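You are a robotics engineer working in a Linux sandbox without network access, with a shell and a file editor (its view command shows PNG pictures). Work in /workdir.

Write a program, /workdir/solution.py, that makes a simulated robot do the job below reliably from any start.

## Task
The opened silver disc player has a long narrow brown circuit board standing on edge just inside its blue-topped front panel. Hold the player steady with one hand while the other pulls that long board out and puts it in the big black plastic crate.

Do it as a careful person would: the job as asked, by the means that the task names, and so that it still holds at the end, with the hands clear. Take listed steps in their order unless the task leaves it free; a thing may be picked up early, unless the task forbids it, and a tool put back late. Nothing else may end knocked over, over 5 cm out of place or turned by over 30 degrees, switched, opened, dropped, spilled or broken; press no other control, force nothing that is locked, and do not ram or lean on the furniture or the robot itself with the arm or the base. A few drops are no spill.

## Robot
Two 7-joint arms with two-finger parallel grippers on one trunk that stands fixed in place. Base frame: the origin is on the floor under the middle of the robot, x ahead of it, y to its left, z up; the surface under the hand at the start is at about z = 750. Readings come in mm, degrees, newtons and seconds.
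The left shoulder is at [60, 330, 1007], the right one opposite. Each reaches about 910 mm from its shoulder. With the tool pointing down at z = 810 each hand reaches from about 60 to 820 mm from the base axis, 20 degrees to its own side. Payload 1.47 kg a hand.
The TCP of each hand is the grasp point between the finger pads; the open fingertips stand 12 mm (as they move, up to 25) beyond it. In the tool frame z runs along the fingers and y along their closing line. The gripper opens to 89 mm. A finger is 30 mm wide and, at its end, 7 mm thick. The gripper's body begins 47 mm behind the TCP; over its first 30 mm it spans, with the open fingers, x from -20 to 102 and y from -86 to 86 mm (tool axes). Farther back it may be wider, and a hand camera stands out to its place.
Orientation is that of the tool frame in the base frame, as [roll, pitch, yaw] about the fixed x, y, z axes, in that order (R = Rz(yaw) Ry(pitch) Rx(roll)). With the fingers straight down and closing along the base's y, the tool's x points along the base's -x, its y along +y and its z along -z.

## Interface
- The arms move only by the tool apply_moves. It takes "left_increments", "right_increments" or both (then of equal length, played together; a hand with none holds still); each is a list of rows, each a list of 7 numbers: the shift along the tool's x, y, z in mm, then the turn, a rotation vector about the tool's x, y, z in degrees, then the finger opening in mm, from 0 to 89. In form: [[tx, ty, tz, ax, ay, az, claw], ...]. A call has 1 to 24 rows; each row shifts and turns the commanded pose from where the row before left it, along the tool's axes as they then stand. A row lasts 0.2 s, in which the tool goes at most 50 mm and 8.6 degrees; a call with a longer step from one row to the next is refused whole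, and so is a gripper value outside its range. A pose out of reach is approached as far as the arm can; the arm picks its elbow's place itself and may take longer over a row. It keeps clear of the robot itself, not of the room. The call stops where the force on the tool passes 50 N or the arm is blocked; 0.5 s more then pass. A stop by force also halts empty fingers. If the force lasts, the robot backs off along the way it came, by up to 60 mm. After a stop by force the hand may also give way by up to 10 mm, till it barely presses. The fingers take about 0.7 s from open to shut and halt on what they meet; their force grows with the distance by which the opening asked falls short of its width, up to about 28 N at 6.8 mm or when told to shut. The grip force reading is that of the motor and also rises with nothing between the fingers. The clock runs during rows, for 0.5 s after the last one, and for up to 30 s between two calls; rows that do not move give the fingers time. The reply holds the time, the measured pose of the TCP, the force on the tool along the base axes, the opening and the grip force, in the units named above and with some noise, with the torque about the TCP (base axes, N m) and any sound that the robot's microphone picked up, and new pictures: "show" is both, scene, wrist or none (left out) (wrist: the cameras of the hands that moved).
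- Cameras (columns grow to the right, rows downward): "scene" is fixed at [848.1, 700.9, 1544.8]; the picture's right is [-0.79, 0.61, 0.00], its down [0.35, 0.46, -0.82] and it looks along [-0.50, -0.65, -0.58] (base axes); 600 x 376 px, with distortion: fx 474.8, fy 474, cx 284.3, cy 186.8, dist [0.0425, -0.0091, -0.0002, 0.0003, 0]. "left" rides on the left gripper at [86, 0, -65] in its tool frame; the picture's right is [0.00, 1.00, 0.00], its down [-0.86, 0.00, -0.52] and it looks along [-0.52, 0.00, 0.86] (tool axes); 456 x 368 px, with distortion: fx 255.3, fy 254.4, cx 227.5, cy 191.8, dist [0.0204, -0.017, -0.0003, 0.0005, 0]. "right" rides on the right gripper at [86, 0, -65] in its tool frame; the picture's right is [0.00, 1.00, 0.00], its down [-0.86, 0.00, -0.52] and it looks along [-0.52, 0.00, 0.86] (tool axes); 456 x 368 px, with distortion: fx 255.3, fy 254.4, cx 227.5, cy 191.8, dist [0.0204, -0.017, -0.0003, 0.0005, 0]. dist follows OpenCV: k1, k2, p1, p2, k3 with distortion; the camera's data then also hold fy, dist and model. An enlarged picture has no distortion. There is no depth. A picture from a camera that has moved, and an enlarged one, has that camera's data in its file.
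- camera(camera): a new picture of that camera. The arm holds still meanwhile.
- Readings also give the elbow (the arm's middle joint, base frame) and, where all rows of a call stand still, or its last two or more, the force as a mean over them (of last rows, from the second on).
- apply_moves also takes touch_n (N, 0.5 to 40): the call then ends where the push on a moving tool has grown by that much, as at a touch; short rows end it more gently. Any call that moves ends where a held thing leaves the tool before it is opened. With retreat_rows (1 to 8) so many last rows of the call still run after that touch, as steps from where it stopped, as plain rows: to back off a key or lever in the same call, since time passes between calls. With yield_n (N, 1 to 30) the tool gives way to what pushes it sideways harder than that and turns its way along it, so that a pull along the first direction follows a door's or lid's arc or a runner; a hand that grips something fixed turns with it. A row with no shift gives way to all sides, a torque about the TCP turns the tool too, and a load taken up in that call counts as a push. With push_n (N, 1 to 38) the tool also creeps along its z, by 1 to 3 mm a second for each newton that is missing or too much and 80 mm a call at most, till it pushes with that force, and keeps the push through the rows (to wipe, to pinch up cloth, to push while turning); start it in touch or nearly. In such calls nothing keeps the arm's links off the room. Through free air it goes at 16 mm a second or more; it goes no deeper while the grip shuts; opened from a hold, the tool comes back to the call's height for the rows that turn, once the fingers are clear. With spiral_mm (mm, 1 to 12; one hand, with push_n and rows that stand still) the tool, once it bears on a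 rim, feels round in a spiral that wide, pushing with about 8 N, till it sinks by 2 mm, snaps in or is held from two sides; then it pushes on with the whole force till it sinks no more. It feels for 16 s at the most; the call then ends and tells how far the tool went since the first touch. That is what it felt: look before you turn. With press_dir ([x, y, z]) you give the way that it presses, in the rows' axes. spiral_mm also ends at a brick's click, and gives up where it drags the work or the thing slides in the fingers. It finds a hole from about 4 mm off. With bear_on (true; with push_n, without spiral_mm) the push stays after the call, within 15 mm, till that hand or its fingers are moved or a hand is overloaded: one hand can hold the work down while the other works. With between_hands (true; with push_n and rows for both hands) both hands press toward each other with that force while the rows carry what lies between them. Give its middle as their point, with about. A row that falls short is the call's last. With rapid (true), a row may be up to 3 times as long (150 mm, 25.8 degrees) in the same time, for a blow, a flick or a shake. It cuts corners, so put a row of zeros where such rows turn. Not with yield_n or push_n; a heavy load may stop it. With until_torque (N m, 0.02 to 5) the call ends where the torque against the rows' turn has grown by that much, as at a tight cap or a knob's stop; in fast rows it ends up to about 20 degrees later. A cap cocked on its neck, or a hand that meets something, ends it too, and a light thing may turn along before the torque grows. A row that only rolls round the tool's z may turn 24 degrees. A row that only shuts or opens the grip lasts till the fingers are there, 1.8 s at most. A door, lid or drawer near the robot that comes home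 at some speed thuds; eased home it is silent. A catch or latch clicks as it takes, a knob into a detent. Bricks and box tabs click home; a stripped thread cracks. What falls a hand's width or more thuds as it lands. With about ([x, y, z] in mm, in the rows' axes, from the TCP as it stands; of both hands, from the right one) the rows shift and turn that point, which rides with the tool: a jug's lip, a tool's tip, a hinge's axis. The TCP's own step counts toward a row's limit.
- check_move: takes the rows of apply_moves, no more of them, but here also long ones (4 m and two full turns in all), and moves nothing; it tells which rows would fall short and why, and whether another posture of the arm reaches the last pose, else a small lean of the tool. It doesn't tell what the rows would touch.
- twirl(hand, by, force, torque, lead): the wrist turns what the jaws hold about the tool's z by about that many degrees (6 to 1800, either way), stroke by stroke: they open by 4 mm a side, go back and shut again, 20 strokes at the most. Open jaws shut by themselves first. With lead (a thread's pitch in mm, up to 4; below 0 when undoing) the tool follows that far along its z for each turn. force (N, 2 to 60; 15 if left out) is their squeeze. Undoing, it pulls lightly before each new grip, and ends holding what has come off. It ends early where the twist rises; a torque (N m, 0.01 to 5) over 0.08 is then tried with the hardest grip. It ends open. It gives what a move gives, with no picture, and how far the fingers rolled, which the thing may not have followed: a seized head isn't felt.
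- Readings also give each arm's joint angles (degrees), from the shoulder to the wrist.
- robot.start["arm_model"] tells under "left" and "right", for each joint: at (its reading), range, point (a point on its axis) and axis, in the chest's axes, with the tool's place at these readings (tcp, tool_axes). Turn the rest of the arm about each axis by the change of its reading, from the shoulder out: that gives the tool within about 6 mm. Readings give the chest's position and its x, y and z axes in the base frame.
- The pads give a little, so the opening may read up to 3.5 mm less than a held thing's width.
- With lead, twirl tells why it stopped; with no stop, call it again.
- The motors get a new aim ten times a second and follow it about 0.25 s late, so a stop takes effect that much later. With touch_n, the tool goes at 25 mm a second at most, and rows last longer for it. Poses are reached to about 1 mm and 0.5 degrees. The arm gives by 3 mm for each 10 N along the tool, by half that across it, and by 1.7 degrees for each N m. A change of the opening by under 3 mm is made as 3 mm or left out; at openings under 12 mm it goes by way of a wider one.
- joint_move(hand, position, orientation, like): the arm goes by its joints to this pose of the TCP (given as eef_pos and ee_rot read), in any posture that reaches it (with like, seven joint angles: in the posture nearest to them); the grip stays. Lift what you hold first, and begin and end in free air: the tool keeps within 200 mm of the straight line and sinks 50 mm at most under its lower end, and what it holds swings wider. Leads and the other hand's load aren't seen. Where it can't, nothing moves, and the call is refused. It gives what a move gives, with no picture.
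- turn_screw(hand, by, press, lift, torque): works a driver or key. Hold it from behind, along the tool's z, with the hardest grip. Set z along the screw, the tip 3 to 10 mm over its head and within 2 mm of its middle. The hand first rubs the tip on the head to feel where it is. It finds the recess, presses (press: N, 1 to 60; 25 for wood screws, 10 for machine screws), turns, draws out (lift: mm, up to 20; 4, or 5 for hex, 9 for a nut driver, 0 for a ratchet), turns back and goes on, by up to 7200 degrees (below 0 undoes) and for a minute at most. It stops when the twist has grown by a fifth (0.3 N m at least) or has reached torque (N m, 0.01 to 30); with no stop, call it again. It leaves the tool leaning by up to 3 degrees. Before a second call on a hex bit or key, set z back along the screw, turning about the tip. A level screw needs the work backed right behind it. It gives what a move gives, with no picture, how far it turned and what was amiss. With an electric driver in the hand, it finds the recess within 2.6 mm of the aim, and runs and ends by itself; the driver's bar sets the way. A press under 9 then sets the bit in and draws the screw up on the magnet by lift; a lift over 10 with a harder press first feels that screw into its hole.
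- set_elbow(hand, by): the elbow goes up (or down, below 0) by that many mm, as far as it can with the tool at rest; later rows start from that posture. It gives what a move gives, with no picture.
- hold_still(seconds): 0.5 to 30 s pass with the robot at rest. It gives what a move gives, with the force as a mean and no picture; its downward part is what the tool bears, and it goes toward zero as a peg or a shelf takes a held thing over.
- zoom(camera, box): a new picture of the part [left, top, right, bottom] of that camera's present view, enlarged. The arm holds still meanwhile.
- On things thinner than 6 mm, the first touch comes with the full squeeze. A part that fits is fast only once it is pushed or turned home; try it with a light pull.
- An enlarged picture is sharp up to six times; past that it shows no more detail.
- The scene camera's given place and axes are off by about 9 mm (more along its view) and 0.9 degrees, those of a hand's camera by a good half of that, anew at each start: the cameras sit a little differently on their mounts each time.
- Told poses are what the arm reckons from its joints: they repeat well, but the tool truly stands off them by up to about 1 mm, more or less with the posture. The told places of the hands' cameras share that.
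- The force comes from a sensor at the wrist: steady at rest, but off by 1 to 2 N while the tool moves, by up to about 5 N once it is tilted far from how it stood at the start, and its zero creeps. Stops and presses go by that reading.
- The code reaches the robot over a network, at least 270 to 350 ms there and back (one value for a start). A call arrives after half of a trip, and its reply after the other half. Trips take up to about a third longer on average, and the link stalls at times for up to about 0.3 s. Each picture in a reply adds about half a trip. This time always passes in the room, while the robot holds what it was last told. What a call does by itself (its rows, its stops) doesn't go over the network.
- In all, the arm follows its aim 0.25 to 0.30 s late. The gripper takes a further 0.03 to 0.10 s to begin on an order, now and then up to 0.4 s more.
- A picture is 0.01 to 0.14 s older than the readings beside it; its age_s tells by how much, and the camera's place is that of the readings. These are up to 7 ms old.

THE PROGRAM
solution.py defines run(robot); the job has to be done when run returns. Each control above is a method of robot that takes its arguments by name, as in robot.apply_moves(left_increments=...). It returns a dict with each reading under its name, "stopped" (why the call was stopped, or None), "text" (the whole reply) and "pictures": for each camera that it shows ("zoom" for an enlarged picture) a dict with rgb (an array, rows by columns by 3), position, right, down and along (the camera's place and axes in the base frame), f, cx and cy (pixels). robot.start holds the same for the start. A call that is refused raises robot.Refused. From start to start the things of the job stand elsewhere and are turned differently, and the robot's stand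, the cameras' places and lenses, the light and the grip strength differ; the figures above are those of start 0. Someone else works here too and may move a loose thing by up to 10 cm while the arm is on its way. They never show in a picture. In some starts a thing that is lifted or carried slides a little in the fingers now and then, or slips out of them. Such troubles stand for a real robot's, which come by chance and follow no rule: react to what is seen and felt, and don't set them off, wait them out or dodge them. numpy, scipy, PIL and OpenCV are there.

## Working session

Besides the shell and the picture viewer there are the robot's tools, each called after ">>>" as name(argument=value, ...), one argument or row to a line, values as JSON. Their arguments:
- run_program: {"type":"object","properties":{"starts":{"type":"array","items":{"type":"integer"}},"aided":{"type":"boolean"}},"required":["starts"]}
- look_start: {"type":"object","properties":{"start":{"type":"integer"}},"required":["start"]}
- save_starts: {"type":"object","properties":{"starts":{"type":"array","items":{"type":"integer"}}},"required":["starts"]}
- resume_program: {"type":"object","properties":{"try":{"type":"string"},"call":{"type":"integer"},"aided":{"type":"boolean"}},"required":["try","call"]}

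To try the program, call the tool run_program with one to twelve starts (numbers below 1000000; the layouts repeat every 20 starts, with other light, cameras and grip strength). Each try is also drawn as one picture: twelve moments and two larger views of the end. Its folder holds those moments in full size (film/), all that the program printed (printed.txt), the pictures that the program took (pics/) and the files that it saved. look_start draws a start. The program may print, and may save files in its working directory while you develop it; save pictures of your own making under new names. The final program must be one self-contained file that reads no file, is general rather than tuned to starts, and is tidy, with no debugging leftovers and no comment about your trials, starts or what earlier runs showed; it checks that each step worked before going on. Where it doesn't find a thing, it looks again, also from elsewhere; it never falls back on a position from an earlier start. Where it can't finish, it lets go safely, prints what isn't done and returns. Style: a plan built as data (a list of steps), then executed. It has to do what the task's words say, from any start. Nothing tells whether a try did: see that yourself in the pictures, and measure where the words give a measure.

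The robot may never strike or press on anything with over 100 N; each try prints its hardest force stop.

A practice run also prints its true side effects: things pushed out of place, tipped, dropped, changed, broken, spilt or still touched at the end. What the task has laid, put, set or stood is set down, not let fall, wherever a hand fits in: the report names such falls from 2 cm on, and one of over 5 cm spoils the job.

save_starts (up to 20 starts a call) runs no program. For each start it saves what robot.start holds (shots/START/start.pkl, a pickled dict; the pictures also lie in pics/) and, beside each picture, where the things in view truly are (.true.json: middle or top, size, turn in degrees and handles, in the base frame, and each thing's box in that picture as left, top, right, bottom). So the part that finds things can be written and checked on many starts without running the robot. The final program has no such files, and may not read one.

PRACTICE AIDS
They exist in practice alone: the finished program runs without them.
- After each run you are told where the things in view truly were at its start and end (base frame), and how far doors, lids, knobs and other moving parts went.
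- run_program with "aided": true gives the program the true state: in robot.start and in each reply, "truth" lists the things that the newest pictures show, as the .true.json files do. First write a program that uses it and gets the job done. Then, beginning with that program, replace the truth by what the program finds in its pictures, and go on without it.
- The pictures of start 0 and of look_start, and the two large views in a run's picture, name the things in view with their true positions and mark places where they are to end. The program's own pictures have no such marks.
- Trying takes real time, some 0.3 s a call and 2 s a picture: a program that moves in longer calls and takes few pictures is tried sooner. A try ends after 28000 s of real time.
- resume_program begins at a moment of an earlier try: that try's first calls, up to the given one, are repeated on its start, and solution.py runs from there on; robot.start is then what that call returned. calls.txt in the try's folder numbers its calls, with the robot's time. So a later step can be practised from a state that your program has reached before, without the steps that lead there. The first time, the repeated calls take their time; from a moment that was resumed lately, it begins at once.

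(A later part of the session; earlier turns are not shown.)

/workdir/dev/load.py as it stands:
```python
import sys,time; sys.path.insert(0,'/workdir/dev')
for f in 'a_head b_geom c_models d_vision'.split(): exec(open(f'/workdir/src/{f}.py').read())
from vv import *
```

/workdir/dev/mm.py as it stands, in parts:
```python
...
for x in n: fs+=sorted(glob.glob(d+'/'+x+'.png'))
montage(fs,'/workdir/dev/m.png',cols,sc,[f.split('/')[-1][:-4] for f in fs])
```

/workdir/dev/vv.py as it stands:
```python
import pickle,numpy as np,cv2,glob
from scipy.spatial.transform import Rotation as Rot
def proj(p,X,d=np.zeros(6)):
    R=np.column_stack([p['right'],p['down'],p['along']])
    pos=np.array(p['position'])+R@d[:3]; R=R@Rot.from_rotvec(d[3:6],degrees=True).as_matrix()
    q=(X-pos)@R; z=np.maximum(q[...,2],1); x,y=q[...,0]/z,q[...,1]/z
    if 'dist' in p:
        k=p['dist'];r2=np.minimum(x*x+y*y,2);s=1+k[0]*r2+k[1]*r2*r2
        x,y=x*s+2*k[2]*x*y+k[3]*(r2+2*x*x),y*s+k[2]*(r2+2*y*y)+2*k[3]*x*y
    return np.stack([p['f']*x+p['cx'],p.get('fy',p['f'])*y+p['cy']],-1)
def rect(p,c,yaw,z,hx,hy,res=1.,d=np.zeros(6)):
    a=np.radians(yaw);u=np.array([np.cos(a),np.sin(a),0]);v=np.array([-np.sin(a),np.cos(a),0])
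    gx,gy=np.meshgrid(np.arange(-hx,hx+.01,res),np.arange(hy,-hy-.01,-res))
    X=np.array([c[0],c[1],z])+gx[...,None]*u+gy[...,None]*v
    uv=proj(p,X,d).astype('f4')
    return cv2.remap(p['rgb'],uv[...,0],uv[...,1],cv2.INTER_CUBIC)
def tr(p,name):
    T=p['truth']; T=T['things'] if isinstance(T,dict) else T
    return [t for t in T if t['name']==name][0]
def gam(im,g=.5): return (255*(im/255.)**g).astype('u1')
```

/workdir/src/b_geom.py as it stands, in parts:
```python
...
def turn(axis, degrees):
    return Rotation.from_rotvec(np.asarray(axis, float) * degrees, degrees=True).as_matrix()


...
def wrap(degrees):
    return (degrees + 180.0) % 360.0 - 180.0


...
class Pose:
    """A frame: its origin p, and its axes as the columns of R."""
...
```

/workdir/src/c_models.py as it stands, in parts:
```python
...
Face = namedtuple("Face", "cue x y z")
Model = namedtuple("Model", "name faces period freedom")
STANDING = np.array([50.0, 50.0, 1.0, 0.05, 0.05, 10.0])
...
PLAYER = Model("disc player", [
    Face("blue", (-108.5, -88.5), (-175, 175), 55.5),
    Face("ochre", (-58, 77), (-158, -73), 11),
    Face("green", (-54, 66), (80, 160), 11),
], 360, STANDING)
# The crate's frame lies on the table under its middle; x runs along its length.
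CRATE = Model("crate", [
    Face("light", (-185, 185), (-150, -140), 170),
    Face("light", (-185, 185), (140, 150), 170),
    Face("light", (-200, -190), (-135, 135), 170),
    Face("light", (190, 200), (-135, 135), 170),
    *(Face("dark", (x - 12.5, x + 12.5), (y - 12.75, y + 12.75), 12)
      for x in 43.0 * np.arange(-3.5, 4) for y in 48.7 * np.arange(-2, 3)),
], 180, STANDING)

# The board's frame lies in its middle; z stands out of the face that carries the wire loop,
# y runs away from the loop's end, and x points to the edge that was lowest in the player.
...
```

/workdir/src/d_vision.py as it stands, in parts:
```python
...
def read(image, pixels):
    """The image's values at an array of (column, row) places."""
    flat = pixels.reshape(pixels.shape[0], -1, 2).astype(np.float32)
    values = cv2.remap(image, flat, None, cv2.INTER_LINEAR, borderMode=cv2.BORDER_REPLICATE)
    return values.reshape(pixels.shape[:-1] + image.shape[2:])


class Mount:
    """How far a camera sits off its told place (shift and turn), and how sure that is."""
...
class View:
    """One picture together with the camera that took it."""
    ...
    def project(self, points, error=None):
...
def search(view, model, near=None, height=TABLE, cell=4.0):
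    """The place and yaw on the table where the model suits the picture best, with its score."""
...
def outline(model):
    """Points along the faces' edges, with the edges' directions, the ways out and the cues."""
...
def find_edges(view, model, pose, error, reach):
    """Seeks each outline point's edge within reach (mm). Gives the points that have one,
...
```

```bash
cd /workdir && cat dev/lib.py dev/e12.py
```

```text
import numpy as np, cv2, pickle
from scipy.spatial.transform import Rotation as Rot
from PIL import Image

def rpy(r): return Rot.from_euler('xyz', r, degrees=True).as_matrix()
def down(xdir_deg, tilt=0.0):
    """tool pointing down, tool x along the given base heading; tilt about tool y"""
    a=np.radians(xdir_deg)
    x=np.array([np.cos(a),np.sin(a),0]); z=np.array([0,0,-1.]); y=np.cross(z,x)
    return np.column_stack([x,y,z])@Rot.from_euler('y',tilt,degrees=True).as_matrix()

class Rig:
    def __init__(s,robot):
        s.r=robot; s.last=robot.start; s.claw={h:min(89,robot.start[h+'_gripper_width']) for h in('left','right')}
    def pose(s,h): return np.array(s.last[h+'_eef_pos'],float), rpy(s.last[h+'_ee_rot'])
    def rows(s,h,p,R,claw=None,step=40,ang=7.5,n=None):
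        p0,R0=s.pose(h)
        if claw is not None: s.claw[h]=claw
        rv=Rot.from_matrix(R0.T@R).as_rotvec(degrees=True)
        n=n or max(1,int(np.ceil(max(np.linalg.norm(p-p0)/step,np.linalg.norm(rv)/ang))))
        out=[];Rc=R0
        for i in range(n):
            out.append([*(Rc.T@((p-p0)/n)),*(rv/n),s.claw[h]])
            Rc=Rc@Rot.from_rotvec(rv/n,degrees=True).as_matrix()
        return [[float(v) for v in r] for r in out]
    def go(s,h,p,R,claw=None,step=40,ang=7.5,**kw):
        rows=s.rows(h,np.array(p,float),R,claw,step,ang)
        for i in range(0,len(rows),24):
            s.last=s.r.apply_moves(**{h+'_increments':rows[i:i+24]},**kw)
            if s.last['stopped']: print('STOP',s.last['stopped']);break
        q,Q=s.pose(h)
        print(h,'at',q,'err',np.round(q-p,1),round(Rot.from_matrix(Q.T@R).magnitude()*57.3,1),'F',s.last[h+'_force'],'M',s.last[h+'_moment'],'w',s.last[h+'_gripper_width'],'J',s.last[h+'_joint angles'],'elb',s.last[h+'_elbow'])
        return s.last
    def grip(s,h,claw,n=1):
        s.claw[h]=claw
        s.last=s.r.apply_moves(**{h+'_increments':[[0,0,0,0,0,0,claw]]*n})
        print(h,'grip',s.last[h+'_gripper_width'],s.last[h+'_gripper_force'],'F',s.last[h+'_force'],'M',s.last[h+'_moment'],s.last[h+'_eef_pos'])
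    def shot(s,cam,name,box=None):
        r=s.r.camera(camera=cam) if box is None else s.r.zoom(camera=cam,box=box)
        p=r['pictures'][cam if box is None else 'zoom']
        pickle.dump(p,open(name+'.pkl','wb')); Image.fromarray(p['rgb']).save(name+'.png')
        return p

def frame(robot):
    T=robot.start['truth']
    T=T['things'] if isinstance(T,dict) and 'things' in T else T
    pl=[t for t in T if t['name']=='opened disc player'][0]
    c=np.array(pl['centre']);c[2]=0;a=np.radians(pl['yaw'])
    u=np.array([np.cos(a),np.sin(a),0]);v=np.array([-np.sin(a),np.cos(a),0]);Z=np.array([0,0,1.])
    return (lambda x,y,z: c+u*x+v*y+Z*z), pl['yaw']
def zoomat(g,h,name,pt,k=5):
    p=g.shot(h,name); H,W=p['rgb'].shape[:2]
    d=pt-p['position']; x=p['f']*(d@p['right'])/(d@p['along'])+p['cx']; y=p['f']*(d@p['down'])/(d@p['along'])+p['cy']
    w=W/k/2;hh=H/k/2
    x=np.clip(x,w,W-w);y=np.clip(y,hh,H-hh)
    g.shot(h,name+'z',[int(x-w),int(y-hh),int(x+w),int(y+hh)])
def truth(g):
    r=g.r.camera(camera='scene')
    T=r.get('truth',[]); T=T['things'] if isinstance(T,dict) and 'things' in T else T
    for t in T:
        if t['name'] in('opened disc player','long front panel board'): print('   TRUE',{k:v for k,v in t.items() if k not in('box',)})
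def wiregrip(P,yaw,theta=20,psi=-35,s0=9.0,ztip=783,flip=False,noff=0.0):
    """pose whose pad edge passes (s0, 807) and whose lower tip corner is at ztip"""
    a=np.radians(yaw+psi); t=np.array([np.cos(a),np.sin(a),0]); n=np.array([-np.sin(a),np.cos(a),0]); Z=np.array([0,0,1.])
    th=np.radians(theta); z=t*np.sin(th)-Z*np.cos(th); x=t*np.cos(th)+Z*np.sin(th)
    o=P(-86,-153,807)+t*s0+n*noff
    corner=o+z*(807-ztip)/np.cos(th)
    p=corner+15*x-25*z
    if flip: x=-x
    return p,np.column_stack([x,np.cross(z,x),z])

def things(r):
    T=r.get('truth',[]); return T['things'] if isinstance(T,dict) else T
def tboard(r):
    return [(t['centre'],t['yaw'],t['tilt'],t['foot_top_z']) for t in things(r) if 'panel b' in t['name']]
import io,contextlib,json
def run(robot):
    g=Rig(robot); P,yaw=frame(robot)
    T=robot.start['truth']; T=T['things'] if isinstance(T,dict) else T
    cr=np.array([t for t in T if t['name']=='plastic crate'][0]['centre'])
    log=open('log.txt','w')
    class Lost(Exception): pass
    def go(h,p,R,**kw):
        with contextlib.redirect_stdout(log): l=g.go(h,p,R,**kw)
        if l['stopped'] and 'left the tool' in l['stopped']:
            print('SLIP t',l['time'],g.pose(h)[0],l['stopped'][:25]); raise Lost
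        return l
    def grip(h,c):
        with contextlib.redirect_stdout(log): g.grip(h,c)
    def shot(h,n):
        r=robot.camera(camera=h); p=r['pictures'][h]; p['tcp']=g.pose('right'); p['truth']=r.get('truth')
        pickle.dump(p,open(n+'.pkl','wb')); return p
    def board(n):
        T=shot('right',n)['truth']; T=T['things'] if isinstance(T,dict) else T
        q,Q=g.pose('right')
        for t in T:
            if 'panel b' in t['name']: print(n,np.round(Q.T@(t['centre']-q)),t['tilt'],'F',np.round(Q.T@g.last['right_force']),end=' | ')
    go('right',[cr[0]+60,cr[1]-40,1100],down(180))
    RL=down(yaw+90)
    go('left',P(101,-125,900),RL,claw=16)
    go('left',P(101,-125,830),RL)
    go('left',P(101,-125,790),RL,touch_n=4); grip('left',0)
    g.last=robot.apply_moves(left_increments=[[0,0,1.5,0,0,0,0]]*2)
    go('right',P(-120,-20,1050),down(180),claw=89)
    p,R=wiregrip(P,yaw,theta=25,s0=8.5,ztip=780,psi=-38)
    go('right',p-R[:,2]*130,R)
    go('right',p-R[:,2]*35,R,claw=14)
    go('right',p,R,touch_n=4); grip('right',0); board('a')
    u=P(1,0,0)-P(0,0,0)
    try:
        go('right',p+[0,0,12]+u*.5,R,step=1.5); board('b')
        go('right',p+[0,0,30]+u*3,R,step=5)
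        go('right',p+[0,0,75]+u*4,R,step=10); board('c')
        roll=Rot.from_rotvec((P(0,1,0)-P(0,0,0))*-12,degrees=True).as_matrix()
        R2=Rot.from_euler('z',-1,degrees=True).as_matrix()@roll@R
        go('right',p+[-10,-70,210],R2,step=20); board('d')
        q=np.array([cr[0]+135,cr[1]+70,p[2]+210])
        go('right',q,R2,step=20); board('e')
        q[2]=p[2]+125; go('right',q,R2,touch_n=3); board('f')
        q=np.array([cr[0]+98,cr[1]+56,p[2]+100]); go('right',q,R2,touch_n=3)
        q[2]=p[2]-20; go('right',q,R2,touch_n=2.5); board('g'); print(g.pose('right')[0][2])
        grip('right',24)
        q=g.pose('right')[0]; go('right',q-R2[:,2]*40,R2,touch_n=4); go('right',q-R2[:,2]*40+[0,0,150],R2,step=20)
    except Lost:
        q,Q=g.pose('right'); go('right',[q[0]-20,q[1]-20,1020],Q,claw=89)
        for i,(d,h) in enumerate([((-120,-100),180),((-60,-60),130)]):
            go('right',[q[0]+d[0],q[1]+d[1],1050],down(h,15)); shot('right',f'S{i}')
        shot('scene','Ss')
    grip('left',18); go('left',P(101,-125,950),RL,step=20)
```

```bash
cd /workdir && ls runs/009_start10 runs/013_start14 && cat dev/e9.py | head -60; python -c "
import pickle
st=pickle.load(open('shots/0/start.pkl','rb'));print(st.keys());print(st['arm_model']['right']);print({k:v for k,v in st['pictures']['left'].items() if k!='rgb'})"
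```

```text
runs/009_start10:
C1.pkl
C3.pkl
C4.pkl
C5.pkl
C6.pkl
L1.pkl
L2.pkl
L3.pkl
R1.pkl
R2.pkl
R3.pkl
R5.pkl
R6.pkl
calls.txt
film
film.png
log.txt
pics
printed.txt
solution.py
start.pkl

runs/013_start14:
S0.pkl
S1.pkl
Ss.pkl
a.pkl
b.pkl
c.pkl
calls.txt
film
film.png
log.txt
pics
printed.txt
solution.py
import io,contextlib,json
def run(robot):
    g=Rig(robot); P,yaw=frame(robot)
    T=robot.start['truth']; T=T['things'] if isinstance(T,dict) else T
    cr=np.array([t for t in T if t['name']=='plastic crate'][0]['centre'])
    log=open('log.txt','w')
    class Lost(Exception): pass
    def go(h,p,R,**kw):
        with contextlib.redirect_stdout(log): l=g.go(h,p,R,**kw)
        if l['stopped'] and 'left the tool' in l['stopped']:
            print('SLIP t',l['time'],g.pose(h)[0],l['stopped'][:25]); raise Lost
        if np.linalg.norm(g.pose(h)[0]-p)>4 and not l['stopped']: print('short',g.pose(h)[0]-p)
        return l
    def grip(h,c):
        with contextlib.redirect_stdout(log): g.grip(h,c)
    def shot(h,n):
        r=robot.camera(camera=h); p=r['pictures'][h]; p['tcp']=g.pose(h); p['truth']=r.get('truth')
        pickle.dump(p,open(n+'.pkl','wb'))
    go('right',[cr[0]+60,cr[1]-40,1100],down(180))
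    RL=down(yaw+90)
    go('left',P(101,-125,900),RL,claw=16)
    go('left',P(101,-125,830),RL)
    go('left',P(101,-125,790),RL,touch_n=4); grip('left',0)
    g.last=robot.apply_moves(left_increments=[[0,0,1.5,0,0,0,0]]*2)
    go('right',P(-120,-20,1050),down(180),claw=89)
    p,R=wiregrip(P,yaw,theta=25,s0=10)
    go('right',p-R[:,2]*130,R)
    c=robot.check_move(right_increments=g.rows('right',p+[0,100,0],R)); print({k:v for k,v in c.items() if k in('stopped','text')},list(c),file=log)
    go('right',p-R[:,2]*35,R,claw=16)
    go('right',p,R,touch_n=4); grip('right',0)
    F=[]
    for i in range(12):
        g.last=robot.apply_moves(right_increments=[[*map(float,R.T@[0,0,.75]),0,0,0,0]])
        F.append(g.last['right_force'][2])
        if 'pop' in g.last['text']: print(g.last['text'],file=log); break
    print('pull',F,'L',g.last['left_force'][2],'t',g.last['time'])
    try:
        W=[]
        go('right',p+[0,0,15],R,step=3)
        W.append(go('right',p+[0,0,70],R,step=10)['right_gripper_width'])
        roll=Rot.from_rotvec((P(0,1,0)-P(0,0,0))*-12,degrees=True).as_matrix()
        R2=Rot.from_euler('z',-4,degrees=True).as_matrix()@roll@R
        W.append(go('right',p+[-10,-70,205],R2,step=20)['right_gripper_width'])
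        q=np.array([cr[0]+135,cr[1]+70,p[2]+205])
        W.append(go('right',q,R2,step=20)['right_gripper_width'])
        q[2]=p[2]+125; W.append(go('right',q,R2,touch_n=3)['right_gripper_width'])
        q=np.array([cr[0]+98,cr[1]+56,p[2]+100]); go('right',q,R2,touch_n=3)
        q[2]=p[2]-20; W.append(go('right',q,R2,touch_n=2.5)['right_gripper_width']); print('w',W,g.pose('right')[0][2])
        grip('right',24)
        q=g.pose('right')[0]; go('right',q-R2[:,2]*40,R2,touch_n=4); go('right',q-R2[:,2]*40+[0,0,150],R2,step=20)
    except Lost:
        q,Q=g.pose('right'); go('right',[q[0]-20,q[1]-20,1020],Q,claw=89)
        for i,(d,h) in enumerate([((-120,-100),180),((-60,-60),130)]):
            go('right',[q[0]+d[0],q[1]+d[1],1050],down(h,15)); shot('right',f'S{i}')
        shot('scene','Ss')
    grip('left',18); go('left',P(101,-125,950),RL,step=20)
dict_keys(['stopped', 'text', 'time', 'left_eef_pos', 'left_ee_rot', 'left_force', 'left_moment', 'left_gripper_width', 'left_gripper_force', 'left_joint angles', 'left_elbow', 'right_eef_pos', 'right_ee_rot', 'right_force', 'right_moment', 'right_gripper_width', 'right_gripper_force', 'right_joint angles', 'right_elbow', 'chest position', 'chest axes', 'pictures', 'arm_model'])
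{'at': [42.08, -9.56, 4.56, 81.24, 0.8, 108.3, -133.21], 'range': [[-175.0, 175.0], [-116.0, 118.0], [-175.0, 175.0], [-3.0, 181.0], [-175.0, 175.0], [-95.0, 178.0], [-175.0, 175.0]], 'point': [[60.0, -330.0, 0.0], [60.0, -330.0, 0.0], [23.9, -362.6, 288.9], [59.4, -324.9, 297.6], [264.5, -104.8, 478.7], [264.5, -104.8, 478.7], [316.5, -49.3, 381.7]], 'axis': [[0.0, 0.0, 1.0], [-0.6701, 0.7423, 0.0], [-0.1233, -0.1113, 0.9861], [-0.7262, 0.6874, -0.0132], [0.6497, 0.6924, 0.3138], [-0.7293, 0.6842, 0.0001], [-0.0002, 0.0, -1.0]], 'slides': [False, False, False, False, False, False, False], 'tcp': [316.4, -49.3, 231.9], 'tool_axes': [[-1.0, -0.0007, 0.0002], [-0.0007, 1.0, 0.0], [-0.0002, 0.0, -1.0]]}
{'position': array([ 235.7,  223.8, 1222.6]), 'right': array([-7.e-04,  1.e+00, -2.e-04]), 'down': array([8.556e-01, 6.000e-04, 5.176e-01]), 'along': array([ 5.176e-01,  2.000e-04, -8.556e-01]), 'f': 255.3, 'cx': 227.5, 'cy': 191.8, 'fy': 254.4, 'dist': array([ 0.0204, -0.017 , -0.0003,  0.0005,  0.    ]), 'model': 'radial', 'age_s': 0.037}
```

```bash
cd /workdir && head -45 runs/009_start10/solution.py | tail -1 >/dev/null; sed -n '/^def run/,$p' runs/009_start10/solution.py | head -50
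cat > dev/t2.py <<'E'
exec(open('dev/load.py').read())
np.set_printoptions(precision=1,suppress=True,linewidth=200)
for s in range(10,18):
    d=f'runs/009_start{s}/'
    L=lambda n:pickle.load(open(d+n+'.pkl','rb'))
    st=L('start')
    c=np.array((384,188) if s in(1,3,5,7,9,11,13) else (384,238))
    if s==10:
        print([ (t['name'],t['centre'],t['yaw']) for t in (L('L1')['truth']) if t['name'] in('opened disc player','plastic crate')])
        for n in 'C1 L1 L2 L3 R1 R2 R3'.split(): p=L(n); print(n,p['tcp'][0],p['position'],p['along'])
    o=f'{s}'
    for cam,names in (('left',['L1','L2','L3']),('right',['R1','R2','R3'])):
        m=Mount(4,.4)
        vs=[View(st[cam],m)]+[View(L(n),m) for n in names]
        sc,p=search(vs[0],PLAYER)
        for k in (2,3,4):
            t=time.time();q,n=fit(vs[:k],PLAYER,p)
            e=turn(Z,-124)@(q([-87,-153 if cam=='right' else 0,0])-Pose([*c,750],turn(Z,124))([-87,-153 if cam=='right' else 0,0]))
            o+=f' |{e} {q.yaw-124:.1f} {n[-1]}'
    print(o,'%.1f'%(time.time()-t))
E
python dev/t2.py
```

```text
def run(robot):
    g=Rig(robot); P,yaw=frame(robot)
    T=robot.start['truth']; T=T['things'] if isinstance(T,dict) else T
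    cr=np.array([t for t in T if t['name']=='plastic crate'][0]['centre'])
    log=open('log.txt','w'); seen={}
    def note(r,tag):
        T=r.get('truth',[]); T=T['things'] if isinstance(T,dict) else T
        for t in T:
            k=t['name']; c=np.array(t['centre'])
            if k in seen and np.linalg.norm(c-seen[k])>8 and 'panel board' not in k: print('MOVED',tag,k,seen[k],c,t.get('yaw'))
            seen[k]=c
        return T
    note(robot.start,'start')
    def shot(h,n):
        r=robot.camera(camera=h); p=r['pictures'][h]; p['tcp']=g.pose(h); p['truth']=note(r,n); p['width']=r.get(h+'_gripper_width')
        pickle.dump(p,open(n+'.pkl','wb'))
    def go(h,p,R,**kw):
        with contextlib.redirect_stdout(log): l=g.go(h,p,R,**kw)
        if l['stopped']: print('stop',h,np.round(g.pose(h)[0]-p,1),l['stopped'][:90],l[h+'_force'])
        for x in l['text'].split('\n'):
            if 'heard' in x and 'pop' not in x: print(x)
    def grip(h,c):
        with contextlib.redirect_stdout(log): g.grip(h,c)
    pickle.dump(robot.start['pictures'],open('start.pkl','wb'))
    go('right',[cr[0]+40,cr[1],1150],down(180,31)); shot('right','C1')
    go('right',[cr[0]+60,cr[1]-40,1100],down(180))
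    go('left',P(-20,0,1000),down(yaw+180)); shot('left','L1')
    go('left',P(20,-60,980),down(yaw+90)); shot('left','L2')
    RL=down(yaw+90)
    go('left',P(101,-125,860),RL,claw=18); shot('left','L3')
    go('left',P(101,-125,797),RL,touch_n=4); grip('left',0)
    g.last=robot.apply_moves(left_increments=[[0,0,1.5,0,0,0,0]]*2)
    go('right',P(-120,-20,1050),down(180),claw=89)
    go('right',P(-100,-40,940),down(180)); shot('right','R1')
    p,R=wiregrip(P,yaw,theta=25,s0=10)
    go('right',p-R[:,2]*130,R); shot('right','R2')
    go('right',p-R[:,2]*50,R); shot('right','R3')
    go('right',p-R[:,2]*35,R,claw=16)
    go('right',p,R,touch_n=4); grip('right',0)
    go('right',p+[0,0,15],R,step=1.5)
    go('right',p+[0,0,80],R,step=10); shot('right','R5')
    go('right',p+[0,-30,215],R,step=20); shot('right','R6')
    roll=Rot.from_rotvec((P(0,1,0)-P(0,0,0))*-12,degrees=True).as_matrix()
    Q=Rot.from_euler('z',-4,degrees=True).as_matrix()@roll
    R2=Q@R
    q=np.array([cr[0]+135,cr[1]+70,p[2]+215])
    go('right',q,R2,step=20); shot('right','C3'); print('w',g.last['right_gripper_width'])
    cr=seen['plastic crate']
    q=np.array([cr[0]+135,cr[1]+70,p[2]+215]); go('right',q,R2,step=20)
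    q[2]=p[2]+125; go('right',q,R2,touch_n=3); shot('right','C4')
[('opened disc player', [384.0, 238.0, 778.0], 124.0), ('plastic crate', [400.0, -182.0, 835.0], -180.0)]
C1 [ 439.7 -182.5 1150.5] [ 398.9 -181.9 1249.9] [ 0.  0. -1.]
L1 [ 395.2  222.3 1000. ] [ 443.   150.7 1064.4] [-0.3  0.4 -0.9]
L2 [423.1 288.  980.9] [ 351.   239.8 1045.2] [ 0.4  0.3 -0.9]
L3 [431.  392.3 860.2] [359.  343.5 923.9] [ 0.4  0.3 -0.9]
R1 [471.9 178.1 940. ] [ 385.1  177.7 1004.5] [ 0.5  0.  -0.9]
R2 [559.4 220.7 928.6] [ 559.6  272.4 1023.8] [-0.  -0.1 -1. ]
R3 [558.1 256.2 857.9] [557.9 307.3 953.5] [ 0.  -0.1 -1. ]
10 |[ 0.3  1.9 -0.1] -0.0 72 |[ 0.7  1.5 -0.1] 0.2 45 |[ 0.6  1.2 -0.1] 0.1 19 |[ 1.1 10.   0.2] -0.2 60 |[0.8 1.1 0.4] -0.1 47 |[0.7 1.1 0.4] -0.2 40 0.2
11 |[ 0.7 -0.  -0.1] 0.3 67 |[ 1.1  0.  -0.1] 0.3 46 |[ 1.  -0.2 -0.1] 0.2 18 |[-1.4  4.9  0.2] 0.0 58 |[0.6 1.3 0.3] 0.1 46 |[0.5 1.2 0.3] 0.0 40 0.2
12 |[0.6 1.7 0.1] 0.0 81 |[1.  1.7 0.1] 0.2 45 |[0.9 1.5 0.1] 0.1 20 |[ 3.8 -1.3 -0.1] -0.3 62 |[-0.3  1.5 -0.2] -0.3 53 |[-0.5  1.5 -0.2] -0.4 42 0.2
13 |[ 1.2  1.1 -0.2] -0.6 80 |[ 1.4  1.3 -0.2] -0.4 51 |[ 1.6  1.  -0.2] -0.2 17 |[-1.7  4.5  0. ] -0.3 58 |[0.8 1.6 0.1] -0.2 51 |[0.7 1.5 0.1] -0.2 41 0.2
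14 |[-0.3  1.8  0.2] -0.3 81 |[0.  1.7 0.2] -0.1 48 |[-0.1  1.6  0.2] -0.1 18 |[-2.8 -1.8 -0.2] -0.0 61 |[-0.   0.5 -0.2] 0.0 53 |[-0.   0.6 -0.3] 0.0 42 0.2
15 |[-0.3 -1.1  0.4] 0.3 75 |[-0.1 -0.6  0.4] 0.2 47 |[-0.  -0.8  0.4] 0.2 19 |[ 2.5  2.6 -0.3] -0.1 59 |[-0.1 -0.1 -0.3] -0.1 48 |[-0.2  0.  -0.3] -0.1 39 0.2
16 |[1.2 1.  0.1] -0.6 88 |[1.3 0.1 0.1] -0.3 48 |[ 1.2 -0.   0.2] -0.3 19 |[-3.9  2.8  0.2] -0.3 60 |[-0.4 -0.2  0.3] -0.2 47 |[-0.4 -0.   0.3] -0.2 42 0.2
17 |[-0.   1.  -0.4] -0.3 70 |[ 0.3  0.8 -0.4] -0.1 46 |[ 0.1  0.7 -0.4] -0.1 21 |[0.1 3.2 0.4] -0.1 60 |[-0.8  0.   0.4] -0.1 47 |[-0.9 -0.2  0.4] -0.1 39 0.2
```

```bash
cd /workdir && cat > dev/t3.py <<'E'
exec(open('dev/load.py').read())
from scipy.optimize import least_squares
np.set_printoptions(precision=1,suppress=True,linewidth=200)
# bundle: per-edge offsets + face heights, mounts per run/cam, poses fixed to truth
data=[];ims=[]
for s in range(10,18):
    d=f'runs/009_start{s}/'
    L=lambda n:pickle.load(open(d+n+'.pkl','rb'))
    st=L('start')
    c=np.array((384,188) if s in(1,3,5,7,9,11,13) else (384,238))
    for cam,names in (('left',['L1','L2','L3']),('right',['R1','R2','R3'])):
        m=Mount(4,.4)
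        vs=[View(st[cam],m)]+[View(L(n),m) for n in names]
        sc,p=search(vs[0],PLAYER); q,n=fit(vs,PLAYER,p,learn=True)
        E=[find_edges(v,PLAYER,q,m.error,2) for v in vs]
        data.append((vs,E,Pose([*c,750],turn(Z,124)),m.error.copy()))
        if s==12:
            for v,e in list(zip(vs,E))[1:]:
                im=cv2.resize(v.rgb.astype('u1'),None,fx=1.4,fy=1.4)
                for u in v.project(q(outline(PLAYER)[0])): cv2.circle(im,tuple(np.int32(u*1.4+.2)),1,(255,0,0),-1)
                for u in e[1]: cv2.circle(im,tuple(np.int32(u*1.4+.2)),1,(0,255,0),-1)
                ims.append(im)
cv2.imwrite('dev/m.png',np.vstack([np.hstack(ims[:3]),np.hstack(ims[3:])])[...,::-1])
def idx(P):
    out=[]
    for p in P:
        for i,f in enumerate(PLAYER.faces):
            if abs(p[2]-f.z)<1e-6 and f.x[0]-1e-6<=p[0]<=f.x[1]+1e-6 and f.y[0]-1e-6<=p[1]<=f.y[1]+1e-6:
                k=np.argmin(np.abs([p[0]-f.x[0],p[0]-f.x[1],p[1]-f.y[0],p[1]-f.y[1]])); out.append((i,k))
    return np.array(out)
I=[[idx(e[0]) for e in d[1]] for d in data]
def res(x):
    F=x[:15].reshape(3,5); r=[x[:15]/5]
    for j,(vs,E,T,e0) in enumerate(data):
        er=x[15+9*j:21+9*j]; r.append(er/np.repeat([4,.4],3)); w=x[21+9*j:24+9*j]; r.append(w/.6)
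        for v,(P,fo,no,sc),ii in zip(vs,E,I[j]):
            Q=P.copy(); Q[np.arange(len(P)),ii[:,1]//2]+=F[ii[:,0],ii[:,1]]; Q[:,2]+=F[ii[:,0],4]
            r.append(np.sum((v.project(T(Q)+w,er)-fo)*no,1)/np.hypot(.45,.4*sc))
    return np.concatenate(r)
x0=np.r_[np.zeros(15),np.concatenate([np.r_[d[3],0,0,0] for d in data])]
o=least_squares(res,x0,loss='cauchy',max_nfev=15)
print(o.x[:15].reshape(3,5)); M=o.x[15:].reshape(-1,9); print(M.std(0),M.mean(0)); print(np.median(np.abs(o.fun)))
E
time python dev/t3.py
```

```text
[[ 0.3  0.4  0.3  0.2  0.7]
 [ 0.   0.2  0.6  0.8 -0.3]
 [ 0.1  0.5  0.3  0.3 -0.3]]
[2.6 2.2 4.3 0.3 0.2 0.3 0.7 0.5 0.1] [ 0.9 -0.2  0.3 -0.1  0.2 -0.1 -0.2 -0.   0. ]
0.2976196705132463
real	0m29.563s
user	0m31.486s
sys	0m0.388s
```

View /workdir/dev/m.png

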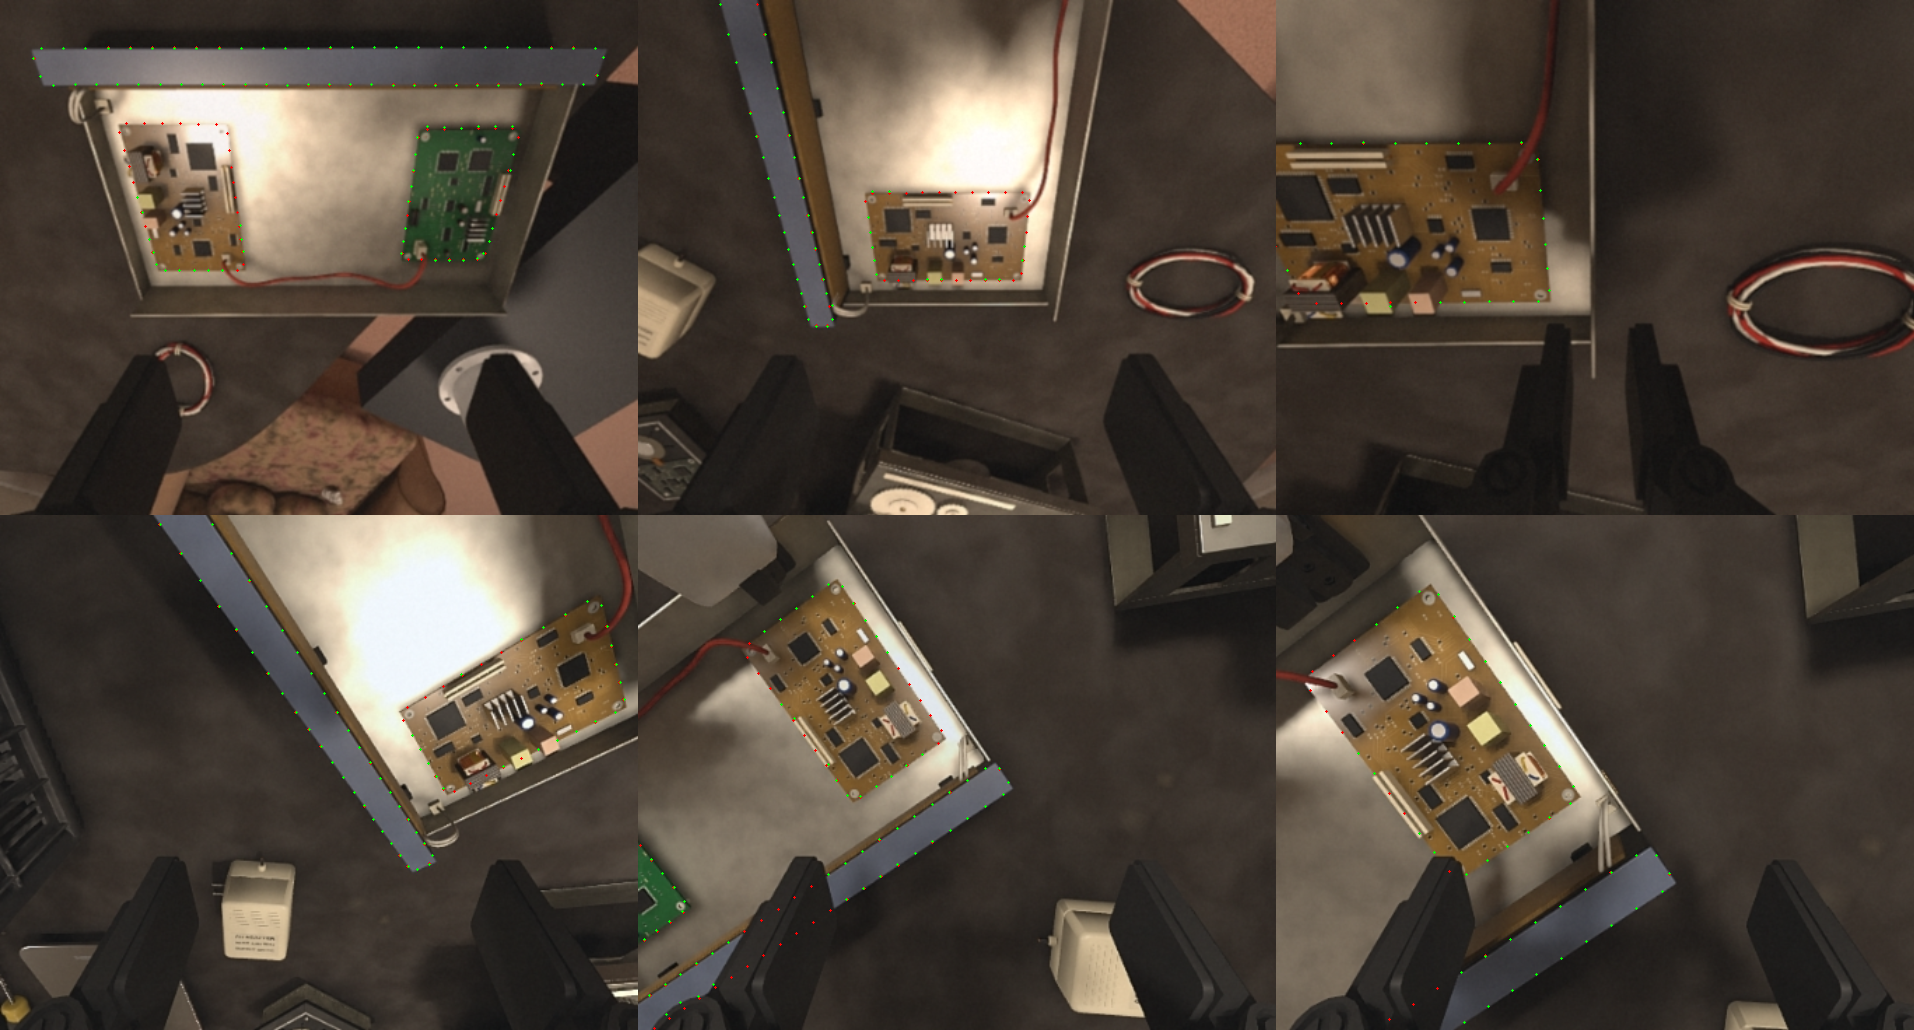

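```bash
cd /workdir && sed -i 's/Face("blue", (-108.5, -88.5), (-175, 175), 55.5)/Face("blue", (-108, -88), (-175, 175), 56)/; s/(-58, 77), (-158, -73), 11/(-58, 77), (-157.5, -72.5), 11/' src/c_models.py && cat > dev/t4.py <<'E'
exec(open('dev/load.py').read())
np.set_printoptions(precision=1,suppress=True,linewidth=200)
ims=[]
for s in range(10,18):
    d=f'runs/009_start{s}/'
    L=lambda n:pickle.load(open(d+n+'.pkl','rb'))
    st=L('start')
    c=np.array((384,188) if s in(1,3,5,7,9,11,13) else (384,238))+[16,-420.5]
    m=Mount(4,.4); o=f'{s}'
    vs=[View(st['right'],m),View(L('C1'),m)]
    sc,p=search(vs[1],CRATE); q,n=fit(vs,CRATE,p,learn=True); o+=f' {sc:.2f} {q.p[:2]-c} {wrap(2*q.yaw)/2:.1f} {n}'
    vs=[View(st['right'],m)]+[View(L(n),m) for n in('R1','R2','R3')]
    sc,p=search(vs[0],PLAYER); fit(vs,PLAYER,p,learn=True)
    for nm in 'C3 C4 C6'.split():
        try: v=View(L(nm),m)
        except: continue
        sc,p=search(v,CRATE,near=q); r,n=fit([v],CRATE,p); o+=f' |{sc:.2f} {p.p[:2]-c} {r.p[:2]-c} {wrap(2*r.yaw)/2:.1f} {n}'
        if s in(12,15):
            im=gam(v.rgb,.6)
            for u in v.project(r(outline(CRATE)[0])): cv2.circle(im,tuple(np.int32(u+.5)),0,(255,0,0),-1)
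            ims.append(im)
    print(o)
cv2.imwrite('dev/m.png',np.vstack([np.hstack(ims[:3]),np.hstack(ims[3:])])[...,::-1])
E
time python dev/t4.py
```

```text
10 0.27 [ 5.5 -7.8] -0.2 [355, 298] |0.15 [-2.5  0.2] [-2.9 -0.8] 0.2 [215] |0.13 [-2.5  0.2] [-2.4 -0.6] 0.2 [174] |0.24 [1.5 0.2] [1.3 1.4] 0.3 [269]
11 0.29 [ 2.5 -6.2] 0.1 [345, 331] |0.14 [-1.5  1.8] [-2.1 -0.5] 0.3 [219] |0.13 [42.5  1.8] [41.4  0.2] 0.4 [169] |0.25 [2.5 1.8] [3.1 2.2] 0.3 [289]
12 0.31 [5.9 3.2] -0.4 [353, 322] |0.16 [-2.1 -0.8] [-3.1 -0.9] 0.0 [236] |0.14 [-2.1 -0.8] [-2.4 -0.5] 0.1 [206] |0.26 [-2.1 -0.8] [-0.1  0.7] 0.0 [244]
13 0.29 [ 1.9 -4.2] -0.2 [362, 346] |0.15 [-2.1 -0.2] [-3.5  0. ] 0.1 [226] |0.12 [37.9 -0.2] [39.6  0.4] 0.1 [176] |0.25 [1.9 3.8] [0.7 2.4] 0.1 [262]
14 0.31 [ 2.8 -3.6] -0.3 [359, 331] |0.02 [-29.2 140.4] [-24.4 138.3] 31.1 [19] |0.02 [-29.2 140.4] [-32.8 136.9] 29.5 [13] |0.31 [-1.2  0.4] [1.7 1.3] 0.2 [306]
15 0.27 [ 1.6 -1.7] -0.5 [338, 324] |0.15 [-2.4  2.3] [-2.2  0.4] -0.2 [224] |0.13 [-2.4  2.3] [-1.7  0.6] -0.1 [194] |0.30 [1.6 2.3] [1.  2.1] -0.2 [294]
16 0.30 [ 5.6 -7.8] -0.1 [319, 320] |0.15 [-18.4   4.2] [-18.9   4.2] 0.4 [222] |0.12 [-18.4   4.2] [-18.    4.7] 0.4 [180] |0.24 [ -2.4 -15.8] [ -0.1 -16.3] 0.4 [241]
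17 0.29 [ 3.1 -0.8] -0.2 [331, 334] |0.15 [-0.9 -0.8] [-1.6 -0.2] 0.0 [235] |0.13 [-0.9 -0.8] [-1.3 -0.3] -0.0 [162] |0.24 [ 3.1 -0.8] [2.9 1.8] 0.1 [289]
real	0m24.507s
user	0m24.646s
sys	0m0.156s
```

View /workdir/dev/m.png

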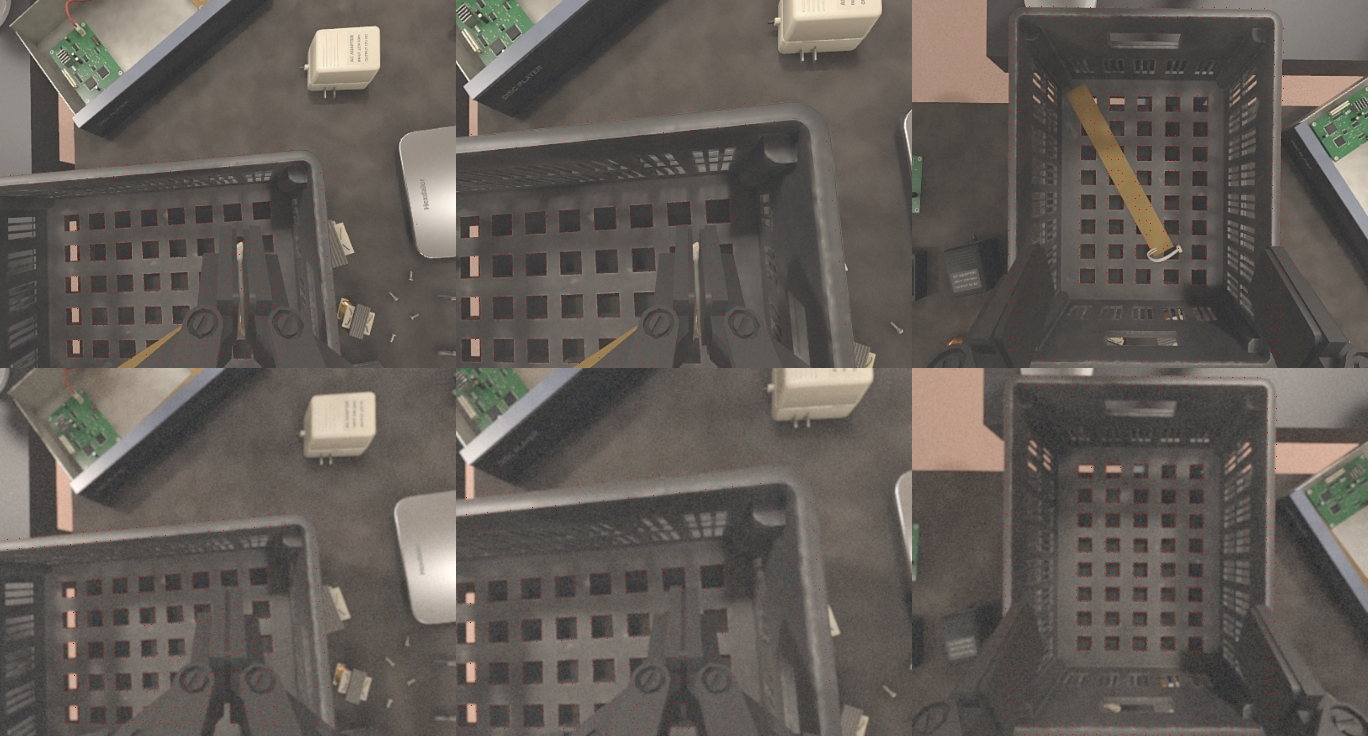

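```bash
cd /workdir && cat > dev/t5.py <<'E'
exec(open('dev/load.py').read())
from scipy.optimize import least_squares
np.set_printoptions(precision=1,suppress=True,linewidth=200)
data=[]
for s in (10,11,12,13,15,16,17):
    d=f'runs/009_start{s}/'
    L=lambda n:pickle.load(open(d+n+'.pkl','rb'))
    st=L('start')
    c=np.array((384,188) if s in(1,3,5,7,9,11,13) else (384,238))+[16,-420.5]
    m=Mount(4,.4)
    vs=[View(st['right'],m)]+[View(L(n),m) for n in('R1','R2','R3')]
    sc,p=search(vs[0],PLAYER); fit(vs,PLAYER,p,learn=True)
    T=Pose([*c,750],np.eye(3)); vs=[vs[0]]+[View(L(n),m) for n in 'C1 C3 C4 C6'.split()]
    E=[];o=f'{s} {m.error}'
    for v in vs:
        q,n=fit([v],CRATE,T); E.append(find_edges(v,CRATE,q,m.error,3)); o+=f' {q.p[:2]-c}'
    print(o,[tr(L(n),'plastic crate')['centre'][:2] for n in ('C4','C6')])
    data.append((vs,E,T,m))
def mod(P,x):
    Q=P.copy(); rim=P[:,2]>100
    ex=rim&(np.abs(P[:,0])>=189.9); ey=rim&(np.abs(P[:,1])>=139.9)
    Q[ex,0]+=np.sign(P[ex,0])*np.where(np.abs(P[ex,0])>195,x[0],x[1])
    Q[ey,1]+=np.sign(P[ey,1])*np.where(np.abs(P[ey,1])>145,x[2],x[3])
    Q[rim,2]+=x[4]; h=~rim
    i=np.floor(P[h,0]/43)+.5; j=np.round(P[h,1]/48.7)
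    Q[h,0]=i*(43+x[5])+(P[h,0]-43*i)*(1+x[6]/12.5); Q[h,1]=j*(48.7+x[7])+(P[h,1]-48.7*j)*(1+x[8]/12.75); Q[h,2]+=x[9]
    return Q
def res(x):
    r=[x[:10]/10]
    for j,(vs,E,T,m) in enumerate(data):
        er=x[10+6*j:16+6*j]; r.append(np.linalg.cholesky(m.weight).T@(er-m.error))
        for v,(P,fo,no,sc) in zip(vs,E): r.append(.5*np.sum((v.project(T(mod(P,x)),er)-fo)*no,1)/np.hypot(.45,.4*sc))
    return np.concatenate(r)
o=least_squares(res,np.r_[np.zeros(10),np.concatenate([d[3].error for d in data])],loss='cauchy',max_nfev=15)
print(np.round(o.x[:10],2).tolist(),np.median(np.abs(o.fun)))
E
time python dev/t5.py
```

```text
10 [ 3.8  3.9  6.4 -0.1  0.1 -0.4] [1.2 1.2] [0.  1.6] [-2.5  0.9] [-2.3  1.4] [0.3 2.3] [[400.0, -182.0], [400.0, -182.0]]
11 [3.8 0.3 3.5 0.2 0.3 0.3] [2.7 0.4] [1.3 1.8] [-2.4  0.5] [-2.4  0.9] [1.7 2.6] [[400.0, -232.0], [400.0, -232.0]]
12 [-4.9  0.5 -1.6 -0.2  0.  -0.4] [ 0.6 -0.6] [-0.5  1.5] [-2.9  0.1] [-2.6  0.7] [-1.6  1.1] [[400.0, -182.0], [400.0, -182.0]]
13 [ 3.3 -0.   1.7 -0.5  0.3 -0.1] [1.1 0.8] [0.2 2.5] [-3.5  0.8] [-3.6  1.2] [-1.1  2.3] [[400.0, -233.0], [400.0, -233.0]]
15 [ 0.3  4.3 -3.1 -0.1  0.  -0.5] [2.5 0.1] [1.  2.3] [-1.3  0.6] [-1.3  1.3] [0.7 2.6] [[400.0, -183.0], [400.0, -183.0]]
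16 [ 4.4 -2.2  3.  -0.7 -0.  -0.4] [2.3 1.2] [1.6 2.1] [-1.6  0.9] [-1.3  1.3] [2.1 2.6] [[400.0, -182.0], [400.0, -182.0]]
17 [ 0.3 -0.7  6.4 -0.2 -0.  -0.1] [ 3.4 -0.3] [2.7 1.9] [-1.  0.] [-0.7  0.4] [2.7 2.3] [[400.0, -182.0], [400.0, -182.0]]
[-1.58, -1.11, -2.38, -0.84, 3.03, -0.45, 0.1, -0.37, -0.16, 0.97] 0.45743788389171425
real	0m21.521s
user	0m23.154s
sys	0m0.384s
```

```bash
cd /workdir && python - <<'E'
import re
s=open('src/c_models.py').read()
a=s.index('CRATE = Model'); b=s.index("# The board's frame")
s=s[:a]+'''CRATE = Model("crate", [
    Face("light", (-185, 185), (-148, -139), 172),
    Face("light", (-185, 185), (139, 148), 172),
    Face("light", (-198.5, -189), (-135, 135), 172),
    Face("light", (189, 198.5), (-135, 135), 172),
    *(Face("dark", (x - 12.5, x + 12.5), (y - 12.5, y + 12.5), 13)
      for x in 42.6 * np.arange(-3.5, 4) for y in 48.4 * np.arange(-2, 3)),
], 180, STANDING)

'''+s[b:]
open('src/c_models.py','w').write(s)
E
ls runs/*/S0.pkl; cat > dev/t6.py <<'E'
exec(open('dev/load.py').read())
ims=[]
for f in sorted(glob.glob('runs/*/S0.pkl')):
    for n in('S0','S1'):
        p=pickle.load(open(f.replace('S0',n),'rb')); im=gam(p['rgb'],.7).copy()
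        cv2.putText(im,f[5:16]+n,(3,12),0,.45,(255,255,0)); ims.append(im)
        try:
            t=tr(p,'long front panel board'); 
            if n=='S0': print(f,t['centre'],t['yaw'],t['tilt'],p['position'],p['along'])
        except Exception as e: print(f,n,'none')
while len(ims)%4: ims.append(ims[0]*0)
cv2.imwrite('dev/m.png',np.vstack([np.hstack(ims[i:i+4]) for i in range(0,len(ims),4)][:4])[...,::-1])
E
python dev/t6.py
```

```text
runs/010_start14/S0.pkl
runs/010_start17/S0.pkl
runs/013_start14/S0.pkl
runs/013_start18/S0.pkl
runs/013_start25/S0.pkl
runs/010_start14/S0.pkl [415.0, -215.0, 775.0] 130.0 90 [ 349.7 -213.3 1134.7] [ 2.720e-01  7.000e-04 -9.623e-01]
runs/010_start17/S0.pkl [434.0, 162.0, 819.0] 131.0 90 [ 366.6  133.9 1135.1] [ 0.2777 -0.0011 -0.9607]
runs/013_start14/S0.pkl [425.0, 188.0, 775.0] 124.0 46 [ 367.1  141.5 1134.4] [ 0.2796 -0.     -0.9601]
runs/013_start18/S0.pkl [430.0, 193.0, 781.0] 131.0 64 [ 465.1  273.6 1123.6] [ 0.1245 -0.1258 -0.9843]
runs/013_start25/S0.pkl [427.0, 141.0, 775.0] 124.0 46 [ 372.7  127.8 1135.7] [ 0.2765  0.0047 -0.9611]
```

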